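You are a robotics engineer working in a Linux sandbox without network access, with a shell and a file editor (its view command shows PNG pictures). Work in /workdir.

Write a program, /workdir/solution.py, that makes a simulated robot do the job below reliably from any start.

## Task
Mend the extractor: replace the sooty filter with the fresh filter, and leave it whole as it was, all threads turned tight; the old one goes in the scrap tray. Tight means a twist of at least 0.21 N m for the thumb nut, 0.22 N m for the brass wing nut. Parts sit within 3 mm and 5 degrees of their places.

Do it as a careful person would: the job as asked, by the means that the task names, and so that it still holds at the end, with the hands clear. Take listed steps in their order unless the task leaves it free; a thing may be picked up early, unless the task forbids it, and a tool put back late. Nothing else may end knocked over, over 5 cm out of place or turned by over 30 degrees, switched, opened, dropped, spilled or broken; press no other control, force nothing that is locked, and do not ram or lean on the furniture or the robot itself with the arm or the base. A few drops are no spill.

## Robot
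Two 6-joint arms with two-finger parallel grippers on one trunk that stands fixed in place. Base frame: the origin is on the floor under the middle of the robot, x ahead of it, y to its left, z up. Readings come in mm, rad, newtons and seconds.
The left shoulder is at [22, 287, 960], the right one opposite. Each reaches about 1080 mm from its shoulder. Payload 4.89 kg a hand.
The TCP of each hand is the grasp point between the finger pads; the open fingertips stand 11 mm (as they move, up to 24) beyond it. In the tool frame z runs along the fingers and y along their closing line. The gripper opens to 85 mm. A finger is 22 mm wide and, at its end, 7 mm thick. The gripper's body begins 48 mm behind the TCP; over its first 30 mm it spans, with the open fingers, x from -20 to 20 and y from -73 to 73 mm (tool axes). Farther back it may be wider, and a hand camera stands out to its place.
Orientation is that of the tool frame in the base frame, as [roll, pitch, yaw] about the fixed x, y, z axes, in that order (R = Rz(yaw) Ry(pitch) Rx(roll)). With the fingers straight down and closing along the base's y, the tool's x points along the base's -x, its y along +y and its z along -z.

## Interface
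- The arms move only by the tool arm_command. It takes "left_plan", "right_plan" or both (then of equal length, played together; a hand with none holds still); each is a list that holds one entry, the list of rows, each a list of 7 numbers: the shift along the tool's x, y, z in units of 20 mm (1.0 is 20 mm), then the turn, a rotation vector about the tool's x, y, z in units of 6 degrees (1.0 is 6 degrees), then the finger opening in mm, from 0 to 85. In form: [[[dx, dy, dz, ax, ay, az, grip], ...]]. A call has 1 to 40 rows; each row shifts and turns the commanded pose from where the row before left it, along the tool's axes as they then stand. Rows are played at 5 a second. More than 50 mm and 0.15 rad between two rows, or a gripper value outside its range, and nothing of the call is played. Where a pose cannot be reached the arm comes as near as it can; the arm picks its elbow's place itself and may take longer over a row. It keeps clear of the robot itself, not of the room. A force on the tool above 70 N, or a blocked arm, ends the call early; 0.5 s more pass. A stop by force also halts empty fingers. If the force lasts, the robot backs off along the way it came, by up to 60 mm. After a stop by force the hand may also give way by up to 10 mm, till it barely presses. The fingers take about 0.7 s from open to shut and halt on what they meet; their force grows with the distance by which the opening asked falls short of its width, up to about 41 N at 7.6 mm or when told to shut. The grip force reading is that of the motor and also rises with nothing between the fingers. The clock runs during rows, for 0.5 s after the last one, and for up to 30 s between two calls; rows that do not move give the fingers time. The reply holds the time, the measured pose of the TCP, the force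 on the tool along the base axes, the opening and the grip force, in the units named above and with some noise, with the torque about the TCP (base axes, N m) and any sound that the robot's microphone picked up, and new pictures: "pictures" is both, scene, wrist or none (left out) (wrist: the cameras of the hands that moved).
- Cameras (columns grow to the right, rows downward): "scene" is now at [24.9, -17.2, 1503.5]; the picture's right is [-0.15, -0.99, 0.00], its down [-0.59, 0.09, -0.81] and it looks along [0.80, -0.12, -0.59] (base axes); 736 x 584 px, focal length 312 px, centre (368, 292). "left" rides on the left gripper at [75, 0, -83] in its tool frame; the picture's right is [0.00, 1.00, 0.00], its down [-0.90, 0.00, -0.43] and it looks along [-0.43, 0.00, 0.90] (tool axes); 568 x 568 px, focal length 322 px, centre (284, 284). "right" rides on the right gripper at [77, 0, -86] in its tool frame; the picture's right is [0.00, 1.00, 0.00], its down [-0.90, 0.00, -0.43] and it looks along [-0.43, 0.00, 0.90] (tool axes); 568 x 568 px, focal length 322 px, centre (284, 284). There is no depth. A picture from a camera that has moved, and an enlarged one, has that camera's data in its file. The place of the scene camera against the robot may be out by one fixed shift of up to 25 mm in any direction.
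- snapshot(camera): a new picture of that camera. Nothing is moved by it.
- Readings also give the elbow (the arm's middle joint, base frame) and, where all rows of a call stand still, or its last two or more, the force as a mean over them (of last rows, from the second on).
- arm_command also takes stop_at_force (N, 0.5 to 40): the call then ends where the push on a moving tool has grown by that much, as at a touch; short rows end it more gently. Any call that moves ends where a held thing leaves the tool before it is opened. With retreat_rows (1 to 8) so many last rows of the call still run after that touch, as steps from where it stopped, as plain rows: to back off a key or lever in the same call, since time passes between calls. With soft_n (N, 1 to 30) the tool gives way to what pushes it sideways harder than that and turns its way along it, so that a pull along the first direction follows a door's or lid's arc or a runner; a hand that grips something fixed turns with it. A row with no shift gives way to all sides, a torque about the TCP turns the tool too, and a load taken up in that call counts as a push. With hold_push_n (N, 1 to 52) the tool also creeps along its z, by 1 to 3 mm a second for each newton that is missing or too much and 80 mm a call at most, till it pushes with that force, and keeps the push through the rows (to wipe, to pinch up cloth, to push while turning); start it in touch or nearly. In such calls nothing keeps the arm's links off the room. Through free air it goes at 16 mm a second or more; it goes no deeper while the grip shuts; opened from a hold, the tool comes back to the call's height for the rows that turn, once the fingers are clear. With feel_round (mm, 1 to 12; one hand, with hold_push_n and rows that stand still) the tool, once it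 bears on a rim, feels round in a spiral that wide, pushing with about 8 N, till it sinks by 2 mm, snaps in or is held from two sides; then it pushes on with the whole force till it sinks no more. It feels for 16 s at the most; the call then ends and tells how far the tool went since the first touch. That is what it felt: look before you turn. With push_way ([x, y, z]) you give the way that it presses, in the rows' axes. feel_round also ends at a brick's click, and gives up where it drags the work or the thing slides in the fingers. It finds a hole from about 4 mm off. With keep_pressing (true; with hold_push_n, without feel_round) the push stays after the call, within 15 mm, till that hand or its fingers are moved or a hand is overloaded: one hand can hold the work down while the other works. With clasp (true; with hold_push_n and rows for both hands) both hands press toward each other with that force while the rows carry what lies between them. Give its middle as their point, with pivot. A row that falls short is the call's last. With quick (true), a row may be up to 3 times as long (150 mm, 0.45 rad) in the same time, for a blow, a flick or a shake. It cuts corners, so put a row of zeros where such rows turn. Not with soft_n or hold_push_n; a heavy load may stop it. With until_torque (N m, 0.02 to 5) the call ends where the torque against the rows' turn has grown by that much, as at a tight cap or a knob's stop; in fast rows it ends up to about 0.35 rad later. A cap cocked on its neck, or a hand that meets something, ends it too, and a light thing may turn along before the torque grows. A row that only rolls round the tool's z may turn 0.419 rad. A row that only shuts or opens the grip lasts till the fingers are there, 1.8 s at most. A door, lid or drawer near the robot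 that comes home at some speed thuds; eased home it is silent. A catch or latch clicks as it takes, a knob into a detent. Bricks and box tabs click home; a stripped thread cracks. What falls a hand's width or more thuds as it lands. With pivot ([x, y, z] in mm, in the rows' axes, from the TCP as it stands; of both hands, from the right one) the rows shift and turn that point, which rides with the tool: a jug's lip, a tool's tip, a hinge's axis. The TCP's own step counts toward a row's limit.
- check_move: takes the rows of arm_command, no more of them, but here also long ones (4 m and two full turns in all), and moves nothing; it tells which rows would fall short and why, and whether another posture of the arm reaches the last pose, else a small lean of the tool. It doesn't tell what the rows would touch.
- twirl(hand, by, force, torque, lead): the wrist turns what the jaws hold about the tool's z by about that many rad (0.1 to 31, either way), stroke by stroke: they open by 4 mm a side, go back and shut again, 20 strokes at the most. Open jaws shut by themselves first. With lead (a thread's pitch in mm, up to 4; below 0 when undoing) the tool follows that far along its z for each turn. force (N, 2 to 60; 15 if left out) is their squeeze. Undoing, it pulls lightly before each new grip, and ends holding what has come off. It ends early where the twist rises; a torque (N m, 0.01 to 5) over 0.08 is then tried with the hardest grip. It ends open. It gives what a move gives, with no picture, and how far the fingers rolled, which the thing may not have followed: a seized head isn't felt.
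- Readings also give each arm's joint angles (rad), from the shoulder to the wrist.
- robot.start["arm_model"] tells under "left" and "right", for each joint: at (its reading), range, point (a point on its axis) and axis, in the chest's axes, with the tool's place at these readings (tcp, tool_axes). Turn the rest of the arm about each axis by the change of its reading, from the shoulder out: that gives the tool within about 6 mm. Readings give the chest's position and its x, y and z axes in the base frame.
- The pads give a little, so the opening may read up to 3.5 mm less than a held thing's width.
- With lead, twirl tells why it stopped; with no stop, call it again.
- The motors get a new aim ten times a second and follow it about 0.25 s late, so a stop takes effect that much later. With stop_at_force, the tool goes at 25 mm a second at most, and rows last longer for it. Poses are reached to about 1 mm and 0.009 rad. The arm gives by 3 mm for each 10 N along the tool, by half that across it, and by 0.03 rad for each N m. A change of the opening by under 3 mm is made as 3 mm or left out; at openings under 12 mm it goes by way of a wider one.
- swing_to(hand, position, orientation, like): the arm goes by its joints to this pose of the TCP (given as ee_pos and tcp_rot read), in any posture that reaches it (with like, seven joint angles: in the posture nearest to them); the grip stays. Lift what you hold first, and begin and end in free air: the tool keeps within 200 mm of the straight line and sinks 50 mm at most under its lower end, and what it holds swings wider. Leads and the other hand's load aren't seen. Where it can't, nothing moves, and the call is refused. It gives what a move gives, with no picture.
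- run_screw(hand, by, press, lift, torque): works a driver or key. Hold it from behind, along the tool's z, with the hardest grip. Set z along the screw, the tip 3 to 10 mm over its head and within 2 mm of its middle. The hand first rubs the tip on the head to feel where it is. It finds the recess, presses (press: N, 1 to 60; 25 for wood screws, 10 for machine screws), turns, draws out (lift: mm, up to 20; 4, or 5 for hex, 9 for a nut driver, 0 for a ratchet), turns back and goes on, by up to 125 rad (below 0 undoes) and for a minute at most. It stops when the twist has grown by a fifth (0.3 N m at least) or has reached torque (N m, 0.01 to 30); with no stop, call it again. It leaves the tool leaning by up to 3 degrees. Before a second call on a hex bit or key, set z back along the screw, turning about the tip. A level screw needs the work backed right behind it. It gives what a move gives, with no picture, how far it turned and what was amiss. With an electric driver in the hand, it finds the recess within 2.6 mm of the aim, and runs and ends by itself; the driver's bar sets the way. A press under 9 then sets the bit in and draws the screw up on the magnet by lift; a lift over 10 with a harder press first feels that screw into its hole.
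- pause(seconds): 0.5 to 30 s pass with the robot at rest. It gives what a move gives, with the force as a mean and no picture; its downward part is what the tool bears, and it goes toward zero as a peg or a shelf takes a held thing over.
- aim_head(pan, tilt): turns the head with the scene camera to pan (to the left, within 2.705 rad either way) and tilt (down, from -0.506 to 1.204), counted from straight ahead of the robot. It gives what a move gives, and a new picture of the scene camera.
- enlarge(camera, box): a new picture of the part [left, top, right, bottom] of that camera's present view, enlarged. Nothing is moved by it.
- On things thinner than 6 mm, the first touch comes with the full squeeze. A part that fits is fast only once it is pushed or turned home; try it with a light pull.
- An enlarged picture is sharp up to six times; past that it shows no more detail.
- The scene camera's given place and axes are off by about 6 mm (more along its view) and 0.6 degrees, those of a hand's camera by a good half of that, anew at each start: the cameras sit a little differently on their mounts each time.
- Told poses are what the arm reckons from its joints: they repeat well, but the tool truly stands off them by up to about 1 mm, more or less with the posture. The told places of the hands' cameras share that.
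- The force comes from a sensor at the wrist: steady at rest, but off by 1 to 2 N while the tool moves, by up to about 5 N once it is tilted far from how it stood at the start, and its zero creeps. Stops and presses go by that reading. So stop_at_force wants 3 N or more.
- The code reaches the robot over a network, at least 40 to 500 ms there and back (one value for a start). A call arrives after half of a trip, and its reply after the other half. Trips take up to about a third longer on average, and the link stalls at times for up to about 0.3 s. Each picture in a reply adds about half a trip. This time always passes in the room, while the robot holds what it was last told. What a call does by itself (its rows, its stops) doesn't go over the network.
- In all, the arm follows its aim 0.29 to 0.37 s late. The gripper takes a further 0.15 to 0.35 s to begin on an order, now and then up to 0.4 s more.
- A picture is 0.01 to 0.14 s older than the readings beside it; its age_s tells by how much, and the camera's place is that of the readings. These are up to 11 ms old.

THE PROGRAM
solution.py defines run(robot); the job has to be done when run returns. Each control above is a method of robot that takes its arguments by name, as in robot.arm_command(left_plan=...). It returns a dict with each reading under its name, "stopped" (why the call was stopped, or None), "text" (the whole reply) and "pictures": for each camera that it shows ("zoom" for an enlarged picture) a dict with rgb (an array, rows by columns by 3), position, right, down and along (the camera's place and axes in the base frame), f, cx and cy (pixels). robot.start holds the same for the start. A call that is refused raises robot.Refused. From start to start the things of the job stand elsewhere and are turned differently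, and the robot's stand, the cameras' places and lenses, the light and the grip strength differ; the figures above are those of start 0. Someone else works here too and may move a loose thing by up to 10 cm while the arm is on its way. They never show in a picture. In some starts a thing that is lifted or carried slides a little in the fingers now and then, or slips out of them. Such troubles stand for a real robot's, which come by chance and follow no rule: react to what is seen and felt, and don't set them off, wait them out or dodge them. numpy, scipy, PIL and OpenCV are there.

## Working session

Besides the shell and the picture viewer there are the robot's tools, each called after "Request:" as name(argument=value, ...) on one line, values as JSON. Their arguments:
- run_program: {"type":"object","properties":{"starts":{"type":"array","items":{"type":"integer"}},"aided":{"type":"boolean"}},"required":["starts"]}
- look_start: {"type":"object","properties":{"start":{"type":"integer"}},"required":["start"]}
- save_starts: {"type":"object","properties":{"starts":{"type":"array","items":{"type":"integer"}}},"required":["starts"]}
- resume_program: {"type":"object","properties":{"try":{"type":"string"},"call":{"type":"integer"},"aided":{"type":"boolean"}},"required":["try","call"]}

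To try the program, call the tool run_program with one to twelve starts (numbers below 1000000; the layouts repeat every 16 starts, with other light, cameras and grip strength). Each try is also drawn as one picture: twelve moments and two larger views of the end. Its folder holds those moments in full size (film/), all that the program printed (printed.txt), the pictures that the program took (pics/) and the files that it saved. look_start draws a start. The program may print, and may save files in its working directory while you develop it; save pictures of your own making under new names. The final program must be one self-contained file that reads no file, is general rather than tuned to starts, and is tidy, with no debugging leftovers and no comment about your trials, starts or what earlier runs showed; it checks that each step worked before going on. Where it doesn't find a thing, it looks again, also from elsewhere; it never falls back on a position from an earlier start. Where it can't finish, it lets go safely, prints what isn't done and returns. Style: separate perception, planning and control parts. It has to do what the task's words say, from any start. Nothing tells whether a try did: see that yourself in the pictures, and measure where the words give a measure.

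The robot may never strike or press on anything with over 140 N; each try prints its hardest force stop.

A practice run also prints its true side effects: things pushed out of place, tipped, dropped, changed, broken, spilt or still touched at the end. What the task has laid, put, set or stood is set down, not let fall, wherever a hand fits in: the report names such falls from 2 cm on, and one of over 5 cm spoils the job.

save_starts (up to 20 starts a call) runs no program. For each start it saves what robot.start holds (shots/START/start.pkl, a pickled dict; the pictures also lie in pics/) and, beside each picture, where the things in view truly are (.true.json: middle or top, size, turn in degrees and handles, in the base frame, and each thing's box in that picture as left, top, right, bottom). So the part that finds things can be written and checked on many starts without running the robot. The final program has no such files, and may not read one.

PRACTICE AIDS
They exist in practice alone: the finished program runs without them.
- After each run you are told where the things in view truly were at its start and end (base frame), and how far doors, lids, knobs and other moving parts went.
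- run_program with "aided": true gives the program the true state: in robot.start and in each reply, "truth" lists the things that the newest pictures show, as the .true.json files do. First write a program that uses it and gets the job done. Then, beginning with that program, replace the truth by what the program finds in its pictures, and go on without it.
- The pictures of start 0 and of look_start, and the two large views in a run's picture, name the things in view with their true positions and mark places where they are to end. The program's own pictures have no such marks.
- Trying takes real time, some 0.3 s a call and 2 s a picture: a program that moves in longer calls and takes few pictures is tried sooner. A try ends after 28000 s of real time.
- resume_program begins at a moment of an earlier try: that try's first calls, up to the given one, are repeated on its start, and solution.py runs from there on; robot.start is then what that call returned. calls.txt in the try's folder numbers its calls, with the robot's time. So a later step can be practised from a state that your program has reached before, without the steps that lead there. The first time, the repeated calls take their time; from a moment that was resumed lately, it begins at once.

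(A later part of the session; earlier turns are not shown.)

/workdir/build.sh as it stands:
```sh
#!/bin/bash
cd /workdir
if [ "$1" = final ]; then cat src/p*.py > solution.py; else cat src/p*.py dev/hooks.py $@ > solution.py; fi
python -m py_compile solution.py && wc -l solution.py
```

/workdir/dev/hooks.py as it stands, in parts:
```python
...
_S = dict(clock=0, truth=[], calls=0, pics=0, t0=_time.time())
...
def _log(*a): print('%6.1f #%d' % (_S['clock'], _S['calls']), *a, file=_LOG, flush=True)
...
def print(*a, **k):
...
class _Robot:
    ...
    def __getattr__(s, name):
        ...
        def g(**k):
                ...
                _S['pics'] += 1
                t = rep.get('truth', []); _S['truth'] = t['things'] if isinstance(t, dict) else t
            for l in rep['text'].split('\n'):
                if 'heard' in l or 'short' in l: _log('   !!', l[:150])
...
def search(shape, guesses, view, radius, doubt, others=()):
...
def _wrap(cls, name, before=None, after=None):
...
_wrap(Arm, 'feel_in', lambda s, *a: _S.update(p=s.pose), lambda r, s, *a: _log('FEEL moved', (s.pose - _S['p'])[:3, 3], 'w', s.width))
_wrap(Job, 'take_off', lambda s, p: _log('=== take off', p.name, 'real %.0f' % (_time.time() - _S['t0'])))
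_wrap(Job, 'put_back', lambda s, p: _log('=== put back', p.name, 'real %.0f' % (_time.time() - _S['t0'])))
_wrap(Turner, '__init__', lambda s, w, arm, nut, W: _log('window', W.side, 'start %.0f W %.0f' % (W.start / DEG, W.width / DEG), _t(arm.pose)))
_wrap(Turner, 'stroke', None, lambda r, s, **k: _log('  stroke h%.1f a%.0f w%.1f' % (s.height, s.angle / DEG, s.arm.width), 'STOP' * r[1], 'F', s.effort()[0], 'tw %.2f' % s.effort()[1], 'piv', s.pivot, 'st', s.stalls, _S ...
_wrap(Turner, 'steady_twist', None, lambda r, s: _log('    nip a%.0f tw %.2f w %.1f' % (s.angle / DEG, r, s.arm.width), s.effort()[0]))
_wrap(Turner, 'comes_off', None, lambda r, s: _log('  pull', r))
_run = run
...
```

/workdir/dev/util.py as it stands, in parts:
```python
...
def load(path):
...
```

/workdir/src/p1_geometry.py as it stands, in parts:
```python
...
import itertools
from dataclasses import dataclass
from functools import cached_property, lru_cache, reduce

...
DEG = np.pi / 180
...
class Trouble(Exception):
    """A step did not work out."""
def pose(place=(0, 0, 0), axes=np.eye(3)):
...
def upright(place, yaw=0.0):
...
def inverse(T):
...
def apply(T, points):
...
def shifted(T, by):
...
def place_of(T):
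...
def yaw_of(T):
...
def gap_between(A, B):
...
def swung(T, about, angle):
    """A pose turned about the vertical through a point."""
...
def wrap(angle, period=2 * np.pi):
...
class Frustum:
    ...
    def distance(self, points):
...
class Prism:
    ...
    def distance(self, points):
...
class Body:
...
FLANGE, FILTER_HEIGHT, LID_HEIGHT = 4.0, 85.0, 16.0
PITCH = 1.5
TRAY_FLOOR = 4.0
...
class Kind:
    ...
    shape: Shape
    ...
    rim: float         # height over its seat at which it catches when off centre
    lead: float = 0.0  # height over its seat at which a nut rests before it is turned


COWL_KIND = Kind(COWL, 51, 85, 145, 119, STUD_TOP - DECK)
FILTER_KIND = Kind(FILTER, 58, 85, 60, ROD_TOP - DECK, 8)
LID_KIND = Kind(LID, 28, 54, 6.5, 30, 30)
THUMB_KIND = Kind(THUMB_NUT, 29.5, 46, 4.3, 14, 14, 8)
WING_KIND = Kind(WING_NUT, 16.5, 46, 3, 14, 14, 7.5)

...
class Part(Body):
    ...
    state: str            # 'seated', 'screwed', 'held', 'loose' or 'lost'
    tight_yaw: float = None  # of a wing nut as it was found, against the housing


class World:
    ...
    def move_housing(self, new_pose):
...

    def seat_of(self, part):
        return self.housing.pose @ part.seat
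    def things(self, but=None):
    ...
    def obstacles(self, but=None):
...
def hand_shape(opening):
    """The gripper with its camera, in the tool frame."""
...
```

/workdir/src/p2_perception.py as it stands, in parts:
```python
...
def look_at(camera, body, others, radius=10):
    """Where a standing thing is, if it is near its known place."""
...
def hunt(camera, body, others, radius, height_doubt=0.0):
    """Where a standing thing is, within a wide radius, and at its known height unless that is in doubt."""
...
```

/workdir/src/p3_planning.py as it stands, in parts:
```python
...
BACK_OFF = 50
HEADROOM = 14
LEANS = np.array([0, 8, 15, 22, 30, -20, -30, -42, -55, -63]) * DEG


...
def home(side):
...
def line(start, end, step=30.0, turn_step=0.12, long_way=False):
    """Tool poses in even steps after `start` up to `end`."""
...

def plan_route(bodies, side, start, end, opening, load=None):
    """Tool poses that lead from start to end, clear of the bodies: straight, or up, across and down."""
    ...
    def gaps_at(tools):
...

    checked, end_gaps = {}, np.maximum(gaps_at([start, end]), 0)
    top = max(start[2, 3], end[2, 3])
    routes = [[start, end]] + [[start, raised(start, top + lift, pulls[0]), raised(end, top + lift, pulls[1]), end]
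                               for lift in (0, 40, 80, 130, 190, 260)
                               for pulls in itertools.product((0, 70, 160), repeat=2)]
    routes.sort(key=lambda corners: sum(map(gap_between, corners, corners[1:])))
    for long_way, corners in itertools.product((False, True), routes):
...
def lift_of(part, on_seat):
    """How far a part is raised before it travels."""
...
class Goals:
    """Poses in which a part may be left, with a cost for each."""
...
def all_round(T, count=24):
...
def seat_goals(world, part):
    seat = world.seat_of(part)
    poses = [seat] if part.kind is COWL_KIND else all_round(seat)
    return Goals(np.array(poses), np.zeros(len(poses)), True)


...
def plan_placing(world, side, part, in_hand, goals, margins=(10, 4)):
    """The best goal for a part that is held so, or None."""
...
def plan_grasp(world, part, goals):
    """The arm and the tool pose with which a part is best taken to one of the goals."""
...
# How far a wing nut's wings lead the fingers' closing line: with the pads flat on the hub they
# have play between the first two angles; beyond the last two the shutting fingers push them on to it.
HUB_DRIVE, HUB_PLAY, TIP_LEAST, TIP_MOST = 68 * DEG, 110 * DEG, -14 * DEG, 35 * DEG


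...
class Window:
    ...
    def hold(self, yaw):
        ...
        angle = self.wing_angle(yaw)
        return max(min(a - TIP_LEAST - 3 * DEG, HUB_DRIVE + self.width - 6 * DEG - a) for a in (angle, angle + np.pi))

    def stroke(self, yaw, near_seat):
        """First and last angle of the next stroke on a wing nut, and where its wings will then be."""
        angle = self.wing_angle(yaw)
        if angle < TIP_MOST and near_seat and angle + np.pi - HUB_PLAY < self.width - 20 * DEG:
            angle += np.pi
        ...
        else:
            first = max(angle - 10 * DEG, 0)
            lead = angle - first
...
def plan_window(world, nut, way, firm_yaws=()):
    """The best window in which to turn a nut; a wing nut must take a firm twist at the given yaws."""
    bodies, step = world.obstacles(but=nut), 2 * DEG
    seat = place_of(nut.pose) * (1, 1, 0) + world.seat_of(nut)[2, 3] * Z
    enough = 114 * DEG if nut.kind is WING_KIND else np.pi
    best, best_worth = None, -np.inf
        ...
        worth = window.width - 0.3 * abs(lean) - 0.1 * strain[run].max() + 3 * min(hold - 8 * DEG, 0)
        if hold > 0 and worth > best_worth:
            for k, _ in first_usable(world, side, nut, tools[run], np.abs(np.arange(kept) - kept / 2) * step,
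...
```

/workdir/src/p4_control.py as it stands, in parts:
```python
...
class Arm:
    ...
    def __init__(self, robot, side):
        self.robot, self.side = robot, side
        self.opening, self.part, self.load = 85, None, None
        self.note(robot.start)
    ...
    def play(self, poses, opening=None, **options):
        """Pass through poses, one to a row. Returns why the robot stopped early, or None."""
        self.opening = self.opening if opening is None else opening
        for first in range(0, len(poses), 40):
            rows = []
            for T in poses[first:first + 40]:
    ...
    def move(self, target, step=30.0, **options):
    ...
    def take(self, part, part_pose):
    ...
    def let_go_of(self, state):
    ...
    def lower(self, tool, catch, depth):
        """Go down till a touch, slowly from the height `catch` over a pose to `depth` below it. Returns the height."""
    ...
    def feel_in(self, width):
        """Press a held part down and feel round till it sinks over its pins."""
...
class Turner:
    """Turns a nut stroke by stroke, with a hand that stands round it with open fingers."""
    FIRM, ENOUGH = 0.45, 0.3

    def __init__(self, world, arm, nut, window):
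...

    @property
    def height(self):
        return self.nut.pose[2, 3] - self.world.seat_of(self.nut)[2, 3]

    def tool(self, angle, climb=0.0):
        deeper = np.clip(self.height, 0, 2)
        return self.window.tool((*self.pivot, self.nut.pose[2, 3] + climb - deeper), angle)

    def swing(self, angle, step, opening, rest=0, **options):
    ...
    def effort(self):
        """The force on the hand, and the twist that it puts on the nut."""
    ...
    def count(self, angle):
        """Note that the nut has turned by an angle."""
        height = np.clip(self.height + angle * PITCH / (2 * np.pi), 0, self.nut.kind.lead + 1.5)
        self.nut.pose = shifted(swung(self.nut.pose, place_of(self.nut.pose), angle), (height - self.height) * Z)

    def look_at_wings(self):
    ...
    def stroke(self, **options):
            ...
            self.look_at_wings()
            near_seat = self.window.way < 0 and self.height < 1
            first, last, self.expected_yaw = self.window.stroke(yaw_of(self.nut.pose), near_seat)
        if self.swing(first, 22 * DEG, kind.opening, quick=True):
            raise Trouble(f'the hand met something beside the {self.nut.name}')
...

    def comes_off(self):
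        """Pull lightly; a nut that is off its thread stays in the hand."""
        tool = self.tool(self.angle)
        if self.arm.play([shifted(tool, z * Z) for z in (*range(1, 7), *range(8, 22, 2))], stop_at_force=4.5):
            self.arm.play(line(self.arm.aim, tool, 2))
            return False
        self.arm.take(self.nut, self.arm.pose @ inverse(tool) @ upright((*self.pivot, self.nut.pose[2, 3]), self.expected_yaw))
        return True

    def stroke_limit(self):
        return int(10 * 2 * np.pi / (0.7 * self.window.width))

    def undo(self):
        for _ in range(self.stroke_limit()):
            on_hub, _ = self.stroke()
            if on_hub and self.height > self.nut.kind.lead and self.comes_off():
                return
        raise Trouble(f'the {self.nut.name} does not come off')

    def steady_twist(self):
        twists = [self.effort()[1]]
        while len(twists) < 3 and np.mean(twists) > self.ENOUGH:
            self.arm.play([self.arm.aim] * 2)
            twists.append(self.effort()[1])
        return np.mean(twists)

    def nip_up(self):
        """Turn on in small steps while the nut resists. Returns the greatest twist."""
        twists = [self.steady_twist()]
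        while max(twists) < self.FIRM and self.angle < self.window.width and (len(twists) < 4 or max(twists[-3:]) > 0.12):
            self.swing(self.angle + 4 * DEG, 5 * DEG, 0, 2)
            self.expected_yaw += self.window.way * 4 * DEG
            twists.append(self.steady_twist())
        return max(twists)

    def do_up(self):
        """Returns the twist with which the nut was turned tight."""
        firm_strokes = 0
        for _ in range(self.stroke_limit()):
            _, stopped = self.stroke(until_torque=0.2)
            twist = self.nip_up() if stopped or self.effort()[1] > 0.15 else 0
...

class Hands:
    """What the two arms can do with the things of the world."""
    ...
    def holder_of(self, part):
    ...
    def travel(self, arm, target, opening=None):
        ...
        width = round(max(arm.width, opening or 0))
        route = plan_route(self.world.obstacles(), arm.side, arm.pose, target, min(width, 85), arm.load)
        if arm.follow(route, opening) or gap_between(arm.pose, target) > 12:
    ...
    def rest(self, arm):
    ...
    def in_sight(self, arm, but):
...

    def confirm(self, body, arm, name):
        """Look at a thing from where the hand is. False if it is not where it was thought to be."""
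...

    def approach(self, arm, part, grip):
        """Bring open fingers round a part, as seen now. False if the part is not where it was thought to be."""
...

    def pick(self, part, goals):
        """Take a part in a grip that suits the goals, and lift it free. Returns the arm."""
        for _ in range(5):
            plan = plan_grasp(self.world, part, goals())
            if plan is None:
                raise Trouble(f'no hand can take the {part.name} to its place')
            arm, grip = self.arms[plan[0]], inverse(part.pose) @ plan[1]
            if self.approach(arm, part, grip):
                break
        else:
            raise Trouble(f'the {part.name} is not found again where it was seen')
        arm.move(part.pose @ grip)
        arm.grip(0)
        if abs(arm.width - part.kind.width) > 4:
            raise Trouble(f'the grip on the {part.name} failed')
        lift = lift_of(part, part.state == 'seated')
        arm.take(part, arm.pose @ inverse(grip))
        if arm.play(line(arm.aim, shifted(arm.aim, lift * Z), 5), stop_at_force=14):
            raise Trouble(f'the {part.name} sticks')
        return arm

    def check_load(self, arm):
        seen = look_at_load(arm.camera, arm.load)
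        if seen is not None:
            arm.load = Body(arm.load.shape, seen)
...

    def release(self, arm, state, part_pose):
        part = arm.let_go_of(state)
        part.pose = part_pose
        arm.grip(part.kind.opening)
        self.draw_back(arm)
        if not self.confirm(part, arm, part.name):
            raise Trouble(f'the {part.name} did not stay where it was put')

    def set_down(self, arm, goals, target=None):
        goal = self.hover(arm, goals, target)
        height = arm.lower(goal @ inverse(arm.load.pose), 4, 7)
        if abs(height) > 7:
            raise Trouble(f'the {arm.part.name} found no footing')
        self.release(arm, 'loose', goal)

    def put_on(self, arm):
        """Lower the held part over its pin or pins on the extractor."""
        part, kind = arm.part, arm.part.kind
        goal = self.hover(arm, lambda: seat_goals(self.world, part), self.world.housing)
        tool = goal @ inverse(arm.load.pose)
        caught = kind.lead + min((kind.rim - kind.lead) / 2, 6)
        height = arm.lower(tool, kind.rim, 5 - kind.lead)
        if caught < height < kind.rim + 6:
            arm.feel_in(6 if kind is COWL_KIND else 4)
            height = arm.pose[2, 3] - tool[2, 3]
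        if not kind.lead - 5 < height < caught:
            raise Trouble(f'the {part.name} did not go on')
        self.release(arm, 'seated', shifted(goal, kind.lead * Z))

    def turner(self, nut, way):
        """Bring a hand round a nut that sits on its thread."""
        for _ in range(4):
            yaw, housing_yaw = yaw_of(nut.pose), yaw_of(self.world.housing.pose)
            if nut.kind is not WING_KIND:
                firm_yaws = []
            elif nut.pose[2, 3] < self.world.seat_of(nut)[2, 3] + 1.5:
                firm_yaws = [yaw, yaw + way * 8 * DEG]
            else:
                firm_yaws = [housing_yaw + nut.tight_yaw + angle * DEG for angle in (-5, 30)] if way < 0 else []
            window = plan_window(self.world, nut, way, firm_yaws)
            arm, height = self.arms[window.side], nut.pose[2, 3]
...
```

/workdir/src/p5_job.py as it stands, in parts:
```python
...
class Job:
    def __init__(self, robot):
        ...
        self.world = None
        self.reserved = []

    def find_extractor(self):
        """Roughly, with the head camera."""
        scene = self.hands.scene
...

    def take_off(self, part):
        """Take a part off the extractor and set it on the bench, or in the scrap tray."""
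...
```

```bash
cd /workdir; awk '$1>1079' runs/029_start2/log.txt | sed 's/ truetilt 0//; s/look_at<//; s/brass //' | awk '/nip a/{printf "%s:%s ", $4,$6; n=1; next} {if(n)print ""; n=0; print}' | cut -c1-330 | awk '!/stroke h/ || /STOP/ || /h[01]\./' 
```

```text
a165:0.17 a169:0.06 a173:0.26 a177:0.32 a181:0.33 
1094.8 #493   stroke h0.0 a-1 w29.4 STOP F [-0.7 -1.4  0.2] tw -0.12 piv [626.8  32.9] st -1 
a-1:-0.12 a3:0.31 a7:0.28 a11:0.24 a15:0.25 a19:0.14 a23:0.09 a27:0.27 a31:0.36 a35:0.29 a39:0.25 a43:0.24 a47:0.14 a51:0.19 a55:0.11 a59:0.25 a63:0.31 a67:0.26 a71:0.29 a75:0.22 a79:0.19 a83:0.23 a87:0.07 a91:0.19 a95:0.33 a99:0.36 a103:0.30 a107:0.29 a111:0.30 a115:0.09 a119:0.09 a123:0.22 a127:0.42 a131:0.33 a135:0.30 a139:0.
1204.2 #578 >>> The thumb nut is tight at 0.42 N m.
1204.2 #578 === put back cowl real 671
1209.2 #579 travel right [ 350. -450. 1260.] h180 l-0 off 1.2
1213.4 #580 travel left [ 373.6   32.1 1117. ] h150 l-0 off 0.5
1213.4 #581    confirm intake cowl p94 sup 0.83 [373.7  32.2 901.2] y-45 t0 ERR [ 0.7 -0.8  1.2] yaw -0
1217.8 #584    approach intake cowl p95 sup 0.85 [373.8  32.3 901.4] y-45 t0 ERR [ 0.8 -0.7  1.4] yaw -0
1229.3 #588 travel left [ 628.    33.2 1273.6] h150 l0 off 1.0
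1229.3 #589    confirm extractor housing p96 sup 0.86 [627.9  32.5 897.8] y-46 t0 ERR [ 0.9 -0.5 -1.7] yaw -1
1229.3 #590    look_at_load<check_load intake cowl p97 sup 0.83 [ 630.3   31.4 1108.1] y-45 t1 ERR [ 1.7 -1.1  1.1] yaw -0 truetilt 1
1240.2 #593 lower -> 3.8 lat [0.6 0.1] w 52.1
1243.8 #596    confirm intake cowl p98 sup 0.79 [627.5  32.6 975.9] y-45 t0 ERR [ 1.5 -1.4 -0.1] yaw -0
1243.8 #596 === put back left wing nut real 687
1249.3 #597 travel left [ 350.  450. 1260.] h180 l-0 off 2.5
1253.4 #598 travel right [ 637.3 -282.5  978.2] h195 l15 off 0.7
1253.4 #599    confirm wing nut p99 sup 0.82 [ 655.2 -277.4  900.5] y15 t0 ERR [ 0.2 -0.4  1. ] yaw 0
1257.9 #602    approach wing nut p100 sup 0.86 [ 655.2 -277.3  900.9] y15 t0 ERR [ 0.2 -0.3  1.4] yaw -0
1269.6 #606 travel right [ 563.4   91.8 1035.2] h179 l15 off 1.7
1269.6 #607    confirm extractor housing p101 sup 0.72 [629.2  32.5 898.3] y-45 t0 ERR [ 2.2 -0.5 -1.2] yaw -0
1269.6 #608    look_at_load<check_load wing nut p102 sup 0.82 [ 573.5   92.2 1003.9] y-1 t0 ERR [ 1.5  0.2 -0.6] yaw -1 truetilt 1
1275.1 #611 lower -> 9.2 lat [-1.   0.1] w 16.7
1278.7 #614    confirm wing nut p103 sup 0.82 [569.9  91.7 987. ] y0 t0 ERR [ 0.9 -0.3 -0.5] yaw -1
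1285.4 #615 travel right [ 350. -450. 1260.] h180 l-0 off 3.4
1289.5 #616 travel left [ 556.5  105.6 1064.8] h134 l15 off 0.5
1289.5 #617    confirm wing nut p104 sup 0.81 [570.2  90.6 987.6] y0 t0 ERR [ 1.2 -1.4  0.1] yaw -1
1294.0 #620    approach wing nut p105 sup 0.83 [570.1  90.7 987.9] y1 t0 ERR [ 1.1 -1.3  0.4] yaw -0
1294.0 #620 window left start 192 W 114 [ 566.1   94.6 1017. ] h134 l15
1435.8 #680   stroke h1.9 a114 w36.0  F [-2.3 -1.  -0. ] tw -0.02 piv [569.4  92.1] st 0 p120 sup 0.81 y-82 z982.3 ERR [ 0.8 -2.1  0.8] yaw 0
1444.7 #684   stroke h1.4 a114 w16.1  F [ 0.3 -0.6 -0.1] tw 0.03 piv [569.4  92. ] st 0 p121 sup 0.81 y164 z981.9 ERR [ 0.8 -1.6  0.4] yaw 0
1454.1 #688   stroke h1.0 a114 w16.1  F [-1.4 -0.3 -0. ] tw -0.03 piv [569.2  92.1] st 0 p122 sup 0.81 y57 z981.3 ERR [ 0.8 -2.   0.8] yaw -1
1461.2 #692   stroke h0.4 a114 w16.1  F [ 2.5 -0.4  0.2] tw -0.00 piv [569.5  92. ] st 0 p123 sup 0.79 y-81 z980.8 ERR [ 0.8 -2.2  0.3] yaw -0
1468.6 #696   stroke h0.2 a49 w16.1 STOP F [-1.  -1.5 -0.7] tw -0.14 piv [569.5  92. ] st 0 p124 sup 0.77 y57 z980.4 ERR [ 0.7 -2.5 -0.1] yaw -1
a49:-0.14 a53:0.29 a57:0.32 a61:0.37 a65:0.41 a69:0.46 
1488.7 #711 >>> The left wing nut is tight at 0.46 N m.
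1488.7 #711 === put back right wing nut real 835
1493.5 #712 travel left [ 350.  450. 1260.] h180 l-0 off 1.7
1498.3 #713 travel right [ 694.  -170.9  977.8] h195 l15 off 0.2
1498.3 #714    confirm wing nut p125 sup 0.84 [ 712.4 -165.1  900.5] y-165 t0 ERR [0.4 0.9 1. ] yaw -0
1502.7 #717    approach wing nut p126 sup 0.84 [ 712.2 -165.1  900.8] y-165 t0 ERR [0.2 0.9 1.3] yaw -0
1514.0 #721 travel right [ 687.5  -32.9 1035.8] h270 l15 off 0.6
1514.0 #722    confirm extractor housing p127 sup 0.77 [625.6  33.6 899.7] y-45 t0 ERR [-1.4  0.6  0.2] yaw -0
1516.1 #723 travel right [ 683.8  -31.8 1037.1] h270 l15 off 0.6
1516.1 #724    confirm extractor housing p128 sup 0.76 [625.8  33.6 899.8] y-45 t0 ERR [-1.2  0.6  0.3] yaw -0
1516.1 #725    look_at_load<check_load wing nut p129 sup 0.82 [ 682.9  -25.  1007. ] y-90 t1 ERR [-0.3  2.   0.5] yaw -1 truetilt 1
1521.6 #728 lower -> 8.3 lat [ 1.  -0.1] w 16.7
1525.2 #731    confirm wing nut p130 sup 0.83 [684.3 -25.7 987.7] y-90 t0 ERR [-0.7  1.3  0.2] yaw -0
1529.3 #732 travel right [ 697.2  -40.  1065.5] h312 l15 off 0.9
1529.3 #733    confirm wing nut p131 sup 0.82 [683.1 -24.9 987.3] y-90 t0 ERR [-1.9  2.1 -0.2] yaw 0
1533.9 #736    approach wing nut p132 sup 0.85 [682.9 -25.  987.5] y-90 t0 ERR [-2.1  2.   0. ] yaw 0
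1533.9 #736 window right start 8 W 110 [ 686.9  -30.3 1016.8] h312 l15
1655.5 #788   stroke h1.8 a110 w36.0  F [-0.9 -0.7  0.1] tw 0.01 piv [685.1 -26. ] st 0 p145 sup 0.83 y99 z982.7 ERR [-0.4  2.1  0.2] yaw 0
1664.7 #792   stroke h1.3 a110 w16.1  F [-0.   0.5  0.2] tw -0.01 piv [685.1 -26. ] st 0 p146 sup 0.82 y-10 z982.5 ERR [-0.5  2.1  0. ] yaw 1
1674.3 #796   stroke h0.9 a110 w15.5  F [-0.2  0.2  3.7] tw 0.04 piv [685.1 -25.9] st 0 p147 sup 0.49 y-127 z981.9 ERR [-0.1  2.5  0.4] yaw -5
1681.5 #800   stroke h0.3 a110 w16.1  F [-0.6  0.5  0. ] tw 0.01 piv [685.1 -25.9] st 0 p148 sup 0.56 y101 z979.9 ERR [-0.6  3.9 -1.6] yaw 2
1690.9 #804   stroke h0.1 a110 w15.5  F [ 0.5 -0.5  3.3] tw 0.02 piv [685.1 -26. ] st 0 p149 sup 0.79 y-123 z981.5 ERR [-0.5  2.2 -0. ] yaw 0
1697.8 #808   stroke h0.0 a110 w16.1  F [-0.1  0.1  0.1] tw -0.01 piv [685.1 -26. ] st 0 p150 sup 0.80 y-80 z980.4 ERR [-0.4  2.2 -0.1] yaw 1
1707.1 #812   stroke h0.0 a110 w15.5  F [-0.5 -0.4  0.2] tw 0.01 piv [685.1 -26. ] st 0 p151 sup 0.79 y57 z979.5 ERR [-0.   3.9 -1. ] yaw 0
1713.2 #816   stroke h0.0 a94 w15.5 STOP F [-0.5  0.2 -0.1] tw -0.20 piv [685.1 -26. ] st 0 p152 sup 0.81 y99 z980.3 ERR [-0.8  2.1 -0.2] yaw 0
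a94:-0.20 a98:0.22 a102:0.23 a106:0.22 a110:0.18 
1724.1 #824   stroke h0.0 a19 w36.0 STOP F [-3.9  0.1  0.8] tw -0.27 piv [685.1 -26. ] st 0 p153 sup 0.82 y-111 z979.1 ERR [-0.   4.1 -0.4] yaw 0
a19:-0.27 a23:0.29 a27:0.28 a31:0.25 a35:0.25 a39:0.26 a43:0.22 a47:0.17 a51:0.06 a55:-0.03 a59:-0.13 
1742.6 #838   stroke h0.0 a24 w36.0 STOP F [-3.7 -0.   0.8] tw -0.32 piv [685.1 -26. ] st 1 p154 sup 0.81 y-115 z979.9 ERR [-2.4  1.9  0.4] yaw -0
a24:-0.32 a28:0.26 a32:0.20 a36:0.26 a40:0.23 a44:0.20 a48:0.20 a52:0.13 a56:0.04 a60:-0.07 a64:-0.18 
1763.7 #854   stroke h0.0 a25 w36.0 STOP F [-3.1  1.2  0.5] tw -0.24 piv [685.1 -26. ] st 2 p155 sup 0.82 y-116 z979.8 ERR [-2.3  2.2  0.3] yaw -0
a25:-0.24 a29:0.30 a33:0.25 a37:0.21 a41:0.30 a45:0.25 a49:0.19 a53:0.10 a57:0.03 a61:-0.08 
1778.7 #866 >>> Not done: the right wing nut does not turn.
1778.7 #866 >>> END real 1022 pics 156
```

```bash
cd /workdir; python - <<'E'
import re
for run in ('029_start2','029_start0'):
  cur=None
  for l in open(f'runs/{run}/log.txt'):
    if 'window' in l: print('\n',l.strip()[:70]); cur=None; tot=0; way=1 if float(l.split()[0])<700 else -1
    m=re.search(r'stroke h([\d.]+) a(-?\d+) w([\d.]+).* y(-?\d+) z([\d.]+)',l)
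    if m:
        y=int(m[4])
        if cur is not None: tot+=(way*(y-cur)+20)%180-20
        cur=y; print(f'{tot}:{float(m[5])-980:.1f}(h{m[1]})',end=' ')
    if 'pull' in l: print(l.split()[-1],end=' ')
E
tail -4 runs/029_start0/log.txt | cut -c1-200
```

```text
 48.9 #24 window right start 258 W 110 [ 688.   -29.6 1009.9] h313 l15
0:0.3(h0.0) 73:0.4(h0.3) 212:0.9(h0.9) 322:1.5(h1.3) 432:2.1(h1.8) 571:2.4(h2.4) 681:2.7(h2.8) 787:3.4(h3.3) 931:3.5(h3.9) 1042:3.9(h4.3) 1152:4.7(h4.8) 1292:5.0(h5.4) 1403:5.3(h5.8) 1510:6.1(h6.3) 1652:6.3(h6.9) 1762:6.6(h7.3) 1871:7.2(h7.8) False 2012:7.5(h8.4) 2122:7.6(h8.8) True 
 262.9 #117 window left start 78 W 114 [ 564.8   95.  1010.4] h136 l15
0:1.2(h0.6) 79:1.1(h0.9) 216:1.6(h1.5) 331:1.9(h2.0) 438:2.2(h2.4) 577:2.9(h3.0) 691:3.3(h3.5) 798:3.7(h3.9) 938:4.5(h4.5) 1052:4.2(h5.0) 1158:4.8(h5.4) 1297:5.5(h6.0) 1412:5.6(h6.5) 1518:6.2(h6.9) 1657:6.7(h7.5) 1771:6.8(h8.0) False 1879:7.3(h8.4) False 2017:8.2(h9.0) 2131:8.3(h9.0) True 
 511.7 #228 window right start 118 W 180 [ 627.1   33.5 1105.7] h208 l-
True 
 839.5 #364 window right start 298 W 180 [ 627.7   33.5 1112. ] h208 l-

 1294.0 #620 window left start 192 W 114 [ 566.1   94.6 1017. ] h134 l1
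0:8.2(h9.0) 116:7.9(h8.5) 262:7.2(h7.9) 376:7.0(h7.4) 483:6.7(h7.0) 622:6.1(h6.4) 736:5.6(h5.9) 843:5.3(h5.5) 981:4.9(h4.9) 1095:4.4(h4.4) 1202:3.8(h4.0) 1342:3.5(h3.4) 1457:3.1(h2.9) 1563:2.8(h2.5) 1702:2.3(h1.9) 1816:1.9(h1.4) 1923:1.3(h1.0) 2061:0.8(h0.4) 2103:0.4(h0.2) 
 1533.9 #736 window right start 8 W 110 [ 686.9  -30.3 1016.8] h312 l15
0:7.6(h7.8) 110:7.5(h7.3) 213:7.4(h6.9) 351:6.5(h6.3) 461:6.3(h5.8) 578:5.7(h5.4) 711:5.2(h4.8) 821:5.0(h4.3) 925:4.7(h3.9) 1071:4.0(h3.3) 1182:3.9(h2.8) 1291:3.5(h2.4) 1431:2.7(h1.8) 1540:2.5(h1.3) 1657:1.9(h0.9) 1789:-0.1(h0.3) 1833:1.5(h0.1) 1970:0.4(h0.0) 2013:-0.5(h0.0) 2151:0.3(h0.0) 2181:-0.9(h0.0) 2185:-0.1(h0.0) 2186:-0.2(h0.0) 
 49.1 #24 window right start 258 W 104 [ 760.8 -100.1 1008.7] h302 l15
0:-1.1(h0.0) 69:-0.3(h0.3) 206:0.2(h0.9) 310:0.6(h1.3) 414:1.3(h1.7) 507:1.3(h2.1) 608:1.6(h2.5) 687:1.8(h2.9) 787:2.3(h3.3) 867:2.5(h3.6) 967:2.9(h4.0) 1048:2.9(h4.4) 1148:3.4(h4.8) 1228:3.8(h5.1) 1327:4.0(h5.5) 1407:4.1(h5.9) 1507:4.7(h6.3) 1587:5.1(h6.6) 1688:5.6(h7.0) 1768:5.5(h7.4) 1868:6.1(h7.8) False 2006:6.7(h8.4) 2109:6.8(h8.8) True  249.6 #118   stroke h8.8 a104 w16.8  F [ 0.1  0.  -0. ] tw 0.01 piv [756.3 -95. ] st 0 p38 sup 0.83 y84 z986.8 ERR [ 0.2  1.9 -0.7] yaw 0 truetilt 0
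 252.9 #119   pull True
 252.9 #119 >>> Not done: the right hand has no clear way.
 252.9 #119 >>> END real 159 pics 38
```

```bash
cd /workdir; cat > dev/sub.py <<'E'
def sub(f,*pairs):
    f='/workdir/'+f
    s=open(f).read()
    for a,b in pairs:
        assert s.count(a)>=1,(f,a)
        s=s.replace(a,b)
    open(f,'w').write(s)
def between(f,a,b,new):
    f='/workdir/'+f
    s=open(f).read(); i=s.index(a); j=s.index(b,i) if b else len(s)
    open(f,'w').write(s[:i]+new+s[j:])
E
cd dev; python - <<'E'
from sub import *
sub('src/p1_geometry.py',("PITCH = 1.5","PITCH = 1.25"),("import dataclass","import dataclass, replace"),
("""    lead: float = 0.0  # height over its seat at which a nut rests before it is turned
""","""    lead: float = 0.0  # height over its seat at which a nut rests before it is turned
    tight: float = 0.0  # least twist that a nut must be given
    firm: float = 0.0  # twist that is aimed at
"""),
("29.5, 46, 4.3, 14, 14, 8)","29.5, 46, 4.3, 14, 14, 7.5, 0.21, 0.28)"),("16.5, 46, 3, 14, 14, 7.5)","16.5, 46, 3, 14, 14, 7.5, 0.22, 0.37)"),
("""    tight_yaw: float = None  # of a wing nut as it was found, against the housing
""","""    raised: float = 0.0   # how far a nut stands over its seat
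    twist: float = 0.0    # the greatest that a nut has been given
"""),
("""    def seat_of(self, part):""","""    @property
    def bench_height(self):
        return self.housing.pose[2, 3]

    def is_in_tray(self, part):
        return self.tray.distance(part.middle * (1, 1, 0) + self.tray.middle * Z) < -8

    def seat_of(self, part):"""))
sub('src/p3_planning.py',
("def plan_route(bodies, side,","def plan_route(world, side,"),
("HEADROOM = 14\n","HEADROOM = 14\nCRUISE = FILTER_HEIGHT + 20  # over the bench, where someone may have moved things\n"),
("""    checked, end_gaps = {}, np.maximum(gaps_at([start, end]), 0)
    top = max(start[2, 3], end[2, 3])
    routes = [[start, end]] + [[start, raised(start, top + lift, pulls[0]), raised(end, top + lift, pulls[1]), end]
                               for lift in (0, 40, 80, 130, 190, 260)
                               for pulls in itertools.product((0, 70, 160), repeat=2)]
""","""    bodies, checked = world.obstacles(), {}
    end_gaps = np.maximum(gaps_at([start, end]), 0)
    carried = np.vstack([hand_shape(opening).skin] + ([apply(load.pose, load.shape.skin)] if load else []))
    cruise = world.bench_height + CRUISE - min((carried @ T[2, :3]).min() for T in (start, end))
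    low, top = sorted((start[2, 3], end[2, 3]))
    routes = [[start, end]] if low > cruise or gap_between(start, end) < 30 else []
    routes += [[start, raised(start, height, pulls[0]), raised(end, height, pulls[1]), end]
               for height in max(top, cruise) + np.array([0, 40, 80, 130, 190, 260])
               for pulls in itertools.product((0, 70, 160), repeat=2)]
"""),
("""    poses = [seat] if part.kind is COWL_KIND else all_round(seat)
    return Goals(np.array(poses), np.zeros(len(poses)), True)
""","""    poses = np.array([seat] if part.kind is COWL_KIND else all_round(seat))
    if part.kind is not WING_KIND:
        return Goals(poses, np.zeros(len(poses)), True)
    window = plan_window(world, replace(part, pose=seat, raised=0), -1)
    holds = np.array([min(map(window.hold, yaw_of(T) - SEATING)) for T in poses])
    return Goals(poses[holds > -5 * DEG], -5 * np.minimum(holds[holds > -5 * DEG], 20 * DEG), True)
"""),
("""HUB_DRIVE, HUB_PLAY, TIP_LEAST, TIP_MOST = 68 * DEG, 110 * DEG, -14 * DEG, 35 * DEG
""","""HUB_DRIVE, HUB_PLAY = 68 * DEG, 110 * DEG
TIP_LEAST, TIP_FIRM, TIP_MOST = -14 * DEG, 15 * DEG, 35 * DEG
SEATING = np.array([5, 35]) * DEG  # a wing nut comes tight within this range past its whole turns
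"""),
("""# have play between the first two angles; beyond the last two the shutting fingers push them on to it.
""","""# have play between two angles; held by their tips they take a twist that grows with the lead.
"""),
("a - TIP_LEAST - 3 * DEG,","a - TIP_FIRM,"),
("""        if angle < TIP_MOST and near_seat and angle + np.pi - HUB_PLAY < self.width - 20 * DEG:""",
 """        if near_seat and angle + np.pi < HUB_DRIVE + self.width - 10 * DEG:"""),
("first = max(angle - 10 * DEG, 0)","first = 0 if near_seat else max(angle - 10 * DEG, 0)"),
("    seat = place_of(nut.pose) * (1, 1, 0) + world.seat_of(nut)[2, 3] * Z\n","    seat = place_of(nut.pose) * (1, 1, 0) + world.seat_of(nut)[2, 3] * Z\n"),
("if hold > 0 and worth > best_worth:","if worth > best_worth:"),
("a wing nut must take a firm twist at the given yaws","a wing nut should take a firm twist at the given yaws"),
)
sub('src/p4_control.py',
("self.opening, self.part, self.load = 85, None, None","self.opening = self.last_opening = 85\n        self.part = self.load = None"),
("""        self.opening = self.opening if opening is None else opening
""","""        self.opening = self.opening if opening is None else opening
        self.last_opening = self.opening or self.last_opening
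"""),
("    FIRM, ENOUGH = 0.45, 0.3\n",""),
("""    @property
    def height(self):
        return self.nut.pose[2, 3] - self.world.seat_of(self.nut)[2, 3]

""",""),
("np.clip(self.height, 0, 2)","min(self.nut.raised, 2)"),
("""        height = np.clip(self.height + angle * PITCH / (2 * np.pi), 0, self.nut.kind.lead + 1.5)
        self.nut.pose = shifted(swung(self.nut.pose, place_of(self.nut.pose), angle), (height - self.height) * Z)
""","""        nut = self.nut
        raised = np.clip(nut.raised + angle * PITCH / (2 * np.pi), 0, nut.kind.lead)
        nut.pose, nut.raised = shifted(swung(nut.pose, place_of(nut.pose), angle), (raised - nut.raised) * Z), raised
"""),
("""            near_seat = self.window.way < 0 and self.height < 1
            first, last, self.expected_yaw = self.window.stroke(yaw_of(self.nut.pose), near_seat)
""","""            near_seat = self.nut.raised < (0.6 if self.window.way < 0 else 0.1)
            first, last, self.expected_yaw = self.window.stroke(yaw_of(self.nut.pose), near_seat)
"""),
("plan_route(self.world.obstacles(), arm.side","plan_route(self.world, arm.side"))
between('src/p4_control.py',"    def comes_off(self):","class Hands:",'''    def comes_off(self):
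        """Pull lightly; a nut that is off its thread stays in the hand, and is lifted clear."""
        arm, nut, tool = self.arm, self.nut, self.tool(self.angle)
        if arm.play([shifted(tool, z * Z) for z in (1, 2, 3, 4, 5, 6, 8, 10, 12)], stop_at_force=4.5):
            arm.play(line(arm.aim, tool, 2))
            return False
        arm.take(nut, arm.pose @ inverse(tool) @ upright((*self.pivot, nut.pose[2, 3]), self.expected_yaw))
        arm.play([self.tool(self.angle + share * (self.window.entry - self.angle), 12 + 10 * share)
                  for share in np.linspace(0, 1, 16)])
        return True

    def stroke_limit(self):
        return int(10 * 2 * np.pi / (0.7 * self.window.width))

    def undo(self):
        nut = self.nut
        for _ in range(self.stroke_limit()):
            on_hub, _ = self.stroke()
            if on_hub and nut.raised > nut.kind.lead - 0.3 and self.comes_off():
                return
        raise Trouble(f'the {nut.name} does not come off')

    def nip_up(self):
        """Turn on in small steps while the nut resists, and note the twist that it bears."""
        twists = []
        while (self.nut.twist < self.nut.kind.firm and self.angle < self.window.width
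               and (len(twists) < 2 or max(twists[-2:]) > 0.17)):
            self.swing(self.angle + 4 * DEG, 5 * DEG, 0, 2)
            twists.append(self.effort()[1])
            self.nut.twist = max(self.nut.twist, sum(twists[-3:]) / 3)

    def do_up(self):
        nut, hard_strokes = self.nut, 0
        for _ in range(self.stroke_limit()):
            _, stopped = self.stroke(until_torque=0.2)
            if stopped or self.effort()[1] > 0.15:
                hard_strokes += 1
                if nut.raised < 2.5:
                    self.nip_up()
            if nut.twist >= nut.kind.firm or hard_strokes == 5:
                break
        if nut.twist < nut.kind.tight + 0.05:
            raise Trouble(f'the {nut.name} does not come tight')


''')
between('src/p4_control.py',"    def confirm(self, body, arm, name):","    def approach(",'''    def locate(self, part, arm):
        """Find a part that has gone astray: on its seat, or on the bench near where it was last."""
        world, last = self.world, part.pose
        seated = Body(part.shape, upright(place_of(world.seat_of(part)) + part.kind.lead * Z, yaw_of(last)))
        on_bench = Body(part.shape, upright((*last[:2, 3], world.bench_height), yaw_of(last)))
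        for camera in self.vantages(arm, part.middle, 200):
            others = self.in_sight(arm, but=part)
            seen = look_at(camera, seated, others) if np.hypot(*(last - seated.pose)[:2, 3]) < 15 else None
            if seen is not None and gap_between(seen, seated.pose) < 4:
                part.pose, part.state, part.raised = seen, 'seated', part.kind.lead
                return
            seen = hunt(camera, on_bench, others, 200)
            if seen is not None:
                part.pose, part.state = seen, 'loose'
                return
        raise Trouble(f'the {part.name} is nowhere to be seen')

    def confirm(self, body, arm, name):
        """Look at a thing from where the hand is. False if it is not where it was thought to be."""
        world = self.world
        found = look_at(arm.camera, body, self.in_sight(arm, but=body))
        agrees = found is not None and gap_between(found, body.pose) < 4 and (
            body.shape.is_round or abs(wrap(yaw_of(found) - yaw_of(body.pose))) < 12 * DEG)
        if getattr(body, 'state', None) in ('seated', 'screwed') and not agrees:
            self.confirm(world.housing, arm, 'housing')
        elif found is None:
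            found = self.find(body, arm, 130, name)
        if body is world.housing:
            world.move_housing(shifted(found, (world.bench_height - found[2, 3]) * Z))
        elif found is not None:
            body.pose = found
        return agrees

''')
between('src/p4_control.py',"    def pick(self, part, goals):","    def check_load",'''    def pick(self, part, goals):
        """Take a part in a grip that suits the goals, and lift it free. Returns the arm, or None if no grip suits."""
        for _ in range(5):
            plan = plan_grasp(self.world, part, goals())
            if plan is None:
                return None
            arm, grip = self.arms[plan[0]], inverse(part.pose) @ plan[1]
            if self.approach(arm, part, grip):
                break
        else:
            raise Trouble(f'the {part.name} is not found again where it was seen')
        arm.move(part.pose @ grip)
        arm.grip(0)
        if abs(arm.width - part.kind.width) > 4:
            raise Trouble(f'the grip on the {part.name} failed')
        state, tool = part.state, arm.aim
        arm.take(part, arm.pose @ inverse(grip))
        if arm.play(line(tool, shifted(tool, lift_of(part, state == 'seated') * Z), 5), stop_at_force=14):
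            arm.move(tool, 4, stop_at_force=8)
            arm.let_go_of(state)
            raise Trouble(f'the {part.name} sticks')
        return arm

''')
between('src/p4_control.py',"    def release(self, arm",None,'''    def release(self, arm, state, part_pose):
        part = arm.let_go_of(state)
        part.pose = part_pose
        arm.grip(part.kind.opening)
        self.draw_back(arm)
        seen = look_at(arm.camera, part, self.world.things(but=part))
        if seen is None or gap_between(seen, part_pose) > 4:
            part.state = 'lost'
            raise Trouble(f'the {part.name} did not stay where it was put')
        part.pose = seen

    def set_down(self, arm, goals, target=None):
        goal, above = self.hover(arm, goals, target), arm.pose
        if abs(arm.lower(goal @ inverse(arm.load.pose), 4, 7)) > 7:
            arm.move(above, 8)
            raise Trouble(f'the {arm.part.name} found no footing')
        self.release(arm, 'loose', goal)

    def put_on(self, arm):
        """Lower the held part over its pin or pins on the extractor."""
        part, kind = arm.part, arm.part.kind
        goal, above = self.hover(arm, lambda: seat_goals(self.world, part), self.world.housing), arm.pose
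        tool = goal @ inverse(arm.load.pose)
        caught = kind.lead + min((kind.rim - kind.lead) / 2 + 1, 7)
        height = arm.lower(tool, kind.rim, 5 - kind.lead)
        if caught < height < kind.rim + 6:
            arm.feel_in(6 if kind is COWL_KIND else 4)
            height = arm.pose[2, 3] - tool[2, 3]
        if not kind.lead - 5 < height < caught:
            arm.move(shifted(arm.pose, (above - arm.pose)[2, 3] * Z), 5)
            raise Trouble(f'the {part.name} did not go on')
        part.raised = kind.lead
        self.release(arm, 'seated', shifted(goal, kind.lead * Z))

    def turner(self, nut, way):
        """Bring a hand round a nut that sits on its thread."""
        for _ in range(4):
            yaw, firm_yaws = yaw_of(nut.pose), []
            if nut.kind is WING_KIND and nut.raised < 0.5:
                firm_yaws = [yaw, yaw + way * 10 * DEG]
            elif nut.kind is WING_KIND and way < 0:
                firm_yaws = yaw - 2 * np.pi * nut.raised / PITCH - SEATING
            window = plan_window(self.world, nut, way, firm_yaws)
            arm = self.arms[window.side]
            if self.approach(arm, nut, inverse(nut.pose) @ window.tool(place_of(nut.pose), window.entry)):
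                nut.state = 'screwed'
                return Turner(self.world, arm, nut, window)
        raise Trouble(f'the {nut.name} is not found on its thread')

    def unscrew(self, nut):
        turner = self.turner(nut, 1)
        turner.undo()
        return turner.arm

    def screw_tight(self, nut):
        turner = self.turner(nut, -1)
        turner.do_up()
        self.open_and_leave(turner.arm)

    def open_and_leave(self, arm):
        arm.grip(arm.last_opening)
        self.draw_back(arm)

    def recover(self):
        """After a failed step: get the empty hands clear, and find what has gone astray."""
        for arm in self.arms.values():
            if not arm.part and gap_between(arm.pose, home(arm.side)) > 20:
                self.open_and_leave(arm)
        for part in self.world.parts:
            if part.state == 'lost':
                self.locate(part, min(self.arms.values(), key=lambda arm: gap_between(arm.pose, part.pose)))
''')
between('src/p5_job.py',"    def take_off(self",None,'''    def get(self, part, goals):
        """Have a part in a hand that can take it to one of the goals; if none can, move it to a better place first."""
        hands, world = self.hands, self.world
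        arm = hands.holder_of(part) or (hands.unscrew(part) if part.state == 'screwed' else hands.pick(part, goals))
        if arm and plan_placing(world, arm.side, part, arm.load.pose, goals()) is not None:
            return arm
        elsewhere = partial(parking_goals, world, part, [*self.reserved, Body(part.shape, part.pose)])
        arm = arm or hands.pick(part, elsewhere)
        if arm:
            hands.set_down(arm, elsewhere)
        raise Trouble(f'no hand could take the {part.name} straight to its place')

    def park(self, part):
        """Take a part off the extractor and set it on the bench."""
        if part is self.world.cowl:
            self.reserved = []
        if part.state != 'loose':
            goals = partial(parking_goals, self.world, part, self.reserved)
            self.hands.set_down(self.get(part, goals), goals)

    def scrap(self, part):
        if part.state != 'loose' or not self.world.is_in_tray(part):
            goals = partial(tray_goals, self.world)
            self.hands.set_down(self.get(part, goals), goals, self.world.tray)

    def fit(self, part):
        if part.state in ('loose', 'held'):
            self.hands.put_on(self.get(part, partial(seat_goals, self.world, part)))

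    def tighten(self, nut):
        self.hands.screw_tight(nut)
        print(f'The {nut.name} is tight: it bore {nut.twist:.2f} N m.')

    def plan_steps(self):
        world = self.world
        steps = [(self.park, part) for part in (*world.wing_nuts, world.cowl, world.thumb_nut, world.lid)]
        steps.append((self.scrap, world.old_filter))
        for part in (world.new_filter, world.lid, world.thumb_nut, world.cowl, *world.wing_nuts[::-1]):
            steps += [(self.fit, part)] + ([(self.tighten, part)] if part.kind.tight else [])
        return steps

    def insist(self, step, part):
        """Do a step; after trouble put things in order and try it again."""
        for attempt in range(1, ATTEMPTS + 1):
            try:
                if attempt > 1:
                    self.hands.recover()
                return step(part)
            except self.troubles as trouble:
                if attempt == ATTEMPTS:
                    raise
                print(f'Trying again: {trouble}.')

    def leave(self):
        """Set down what is still held, and take both hands away."""
        hands = self.hands
        for arm in hands.arms.values():
            with suppress(*self.troubles):
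                if arm.part:
                    hands.set_down(arm, partial(parking_goals, self.world, arm.part))
                elif arm.opening == 0:
                    hands.open_and_leave(arm)
            with suppress(*self.troubles):
                hands.rest(arm)

    def do(self):
        steps = None
        try:
            self.survey()
            steps = self.plan_steps()
            while steps:
                self.insist(*steps[0])
                steps.pop(0)
            print('The filter is replaced and the extractor is closed.')
        except self.troubles as trouble:
            left = ', '.join(f'{step.__name__} the {part.name}' for step, part in steps) if steps else 'the whole job'
            print(f'Stopped: {trouble}. Not done: {left}.')
        if self.world:
            self.leave()


def run(robot):
    Job(robot).do()
''')
sub('src/p5_job.py',("900.0])\n","900.0])\nATTEMPTS = 6\n"),("        self.reserved = []\n\n    def find_ex","        self.reserved = []\n        self.troubles = (Trouble, robot.Refused)\n\n    def find_ex"))
sub('src/p1_geometry.py',("from dataclasses","from contextlib import suppress\nfrom dataclasses"),("lru_cache, reduce","lru_cache, partial, reduce"))
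sub('dev/hooks.py',("""_wrap(Job, 'take_off', lambda s, p: _log('=== take off', p.name, 'real %.0f' % (_time.time() - _S['t0'])))
_wrap(Job, 'put_back', lambda s, p: _log('=== put back', p.name, 'real %.0f' % (_time.time() - _S['t0'])))
""","""def _step(s, step, p):
    _log('===', step.__name__, p.name, 'real %.0f' % (_time.time() - _S['t0']))
_wrap(Job, 'insist', _step)
def _dump(s):
    w = s.world; _S['dumps'] = _S.get('dumps', 0) + 1
    _pickle.dump(dict(housing=w.housing.pose, tray=w.tray.pose, rooms=w.bench.rooms, frame=w.bench.frame, parts=[(p.pose, p.state, p.raised, p.twist) for p in w.parts],
        arms={k: (a.pose, a.opening, a.last_opening, a.part and a.part.name, a.load and a.load.pose, a.camera.mount, a.camera.shift) for k, a in s.arms.items()}, scene=(s.scene.mount, s.scene.shift)), open('state_%d.pkl' % _S['calls'], 'wb'))
_wrap(Job, 'insist', lambda s, *a: _dump(s.hands))
_wrap(Hands, 'recover', _dump)
"""),("(s.height, s.angle","(s.nut.raised, s.angle"),
("""_wrap(Turner, 'steady_twist', None, lambda r, s: _log('    nip a%.0f tw %.2f w %.1f' % (s.angle / DEG, r, s.arm.width), s.effort()[0]))
""","""_wrap(Turner, 'nip_up', lambda s: _S.update(nips=[]), lambda r, s: _log('    nips', *_S.pop('nips'), '-> %.2f' % s.nut.twist))
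_wrap(Turner, 'swing', None, lambda r, s, *a, **k: _S['nips'].append('%.0f:%.2f' % (s.angle / DEG, s.effort()[1])) if 'nips' in _S else None)
"""),
("_S['truth'] = t['things'] if isinstance(t, dict) else t\n","""_S['truth'] = t['things'] if isinstance(t, dict) else t
"""))
E
cd ..; ./build.sh; cat dev/t7.py
```

```text
1684 solution.py
from lib import *
import time
for c in [(698,-38),(698,33),(627,33),(769,33),(769,104),(663,-2),(627,-38),(733,68)]:
    w=World(upright((*c,900),-45*DEG))
    out=[]
    t=time.time()
    for nut in w.wing_nuts:
        for way in(1,-1):
            y=-45*DEG
            W=plan_window(w,nut,way,[y,y+8*DEG] if way>0 else [y-5*DEG,y+30*DEG])
            out.append('%s lean %.0f start %.0f W %.0f b %.0f e %.0f'%(W.side[0],np.degrees(np.arcsin(W.grip[2,0]*-1)),wrap(W.start)/DEG,W.width/DEG,W.wing_angle(y)/DEG,W.entry/DEG))
    for p in (*w.wing_nuts,w.cowl): p.state='lost'
    W=plan_window(w,w.thumb_nut,1)
    out.append('%s lean %.0f start %.0f W %.0f'%(W.side[0],np.degrees(np.arcsin(W.grip[2,0]*-1)),wrap(W.start)/DEG,W.width/DEG))
    print(c,' | '.join(out),round(time.time()-t,1))
```

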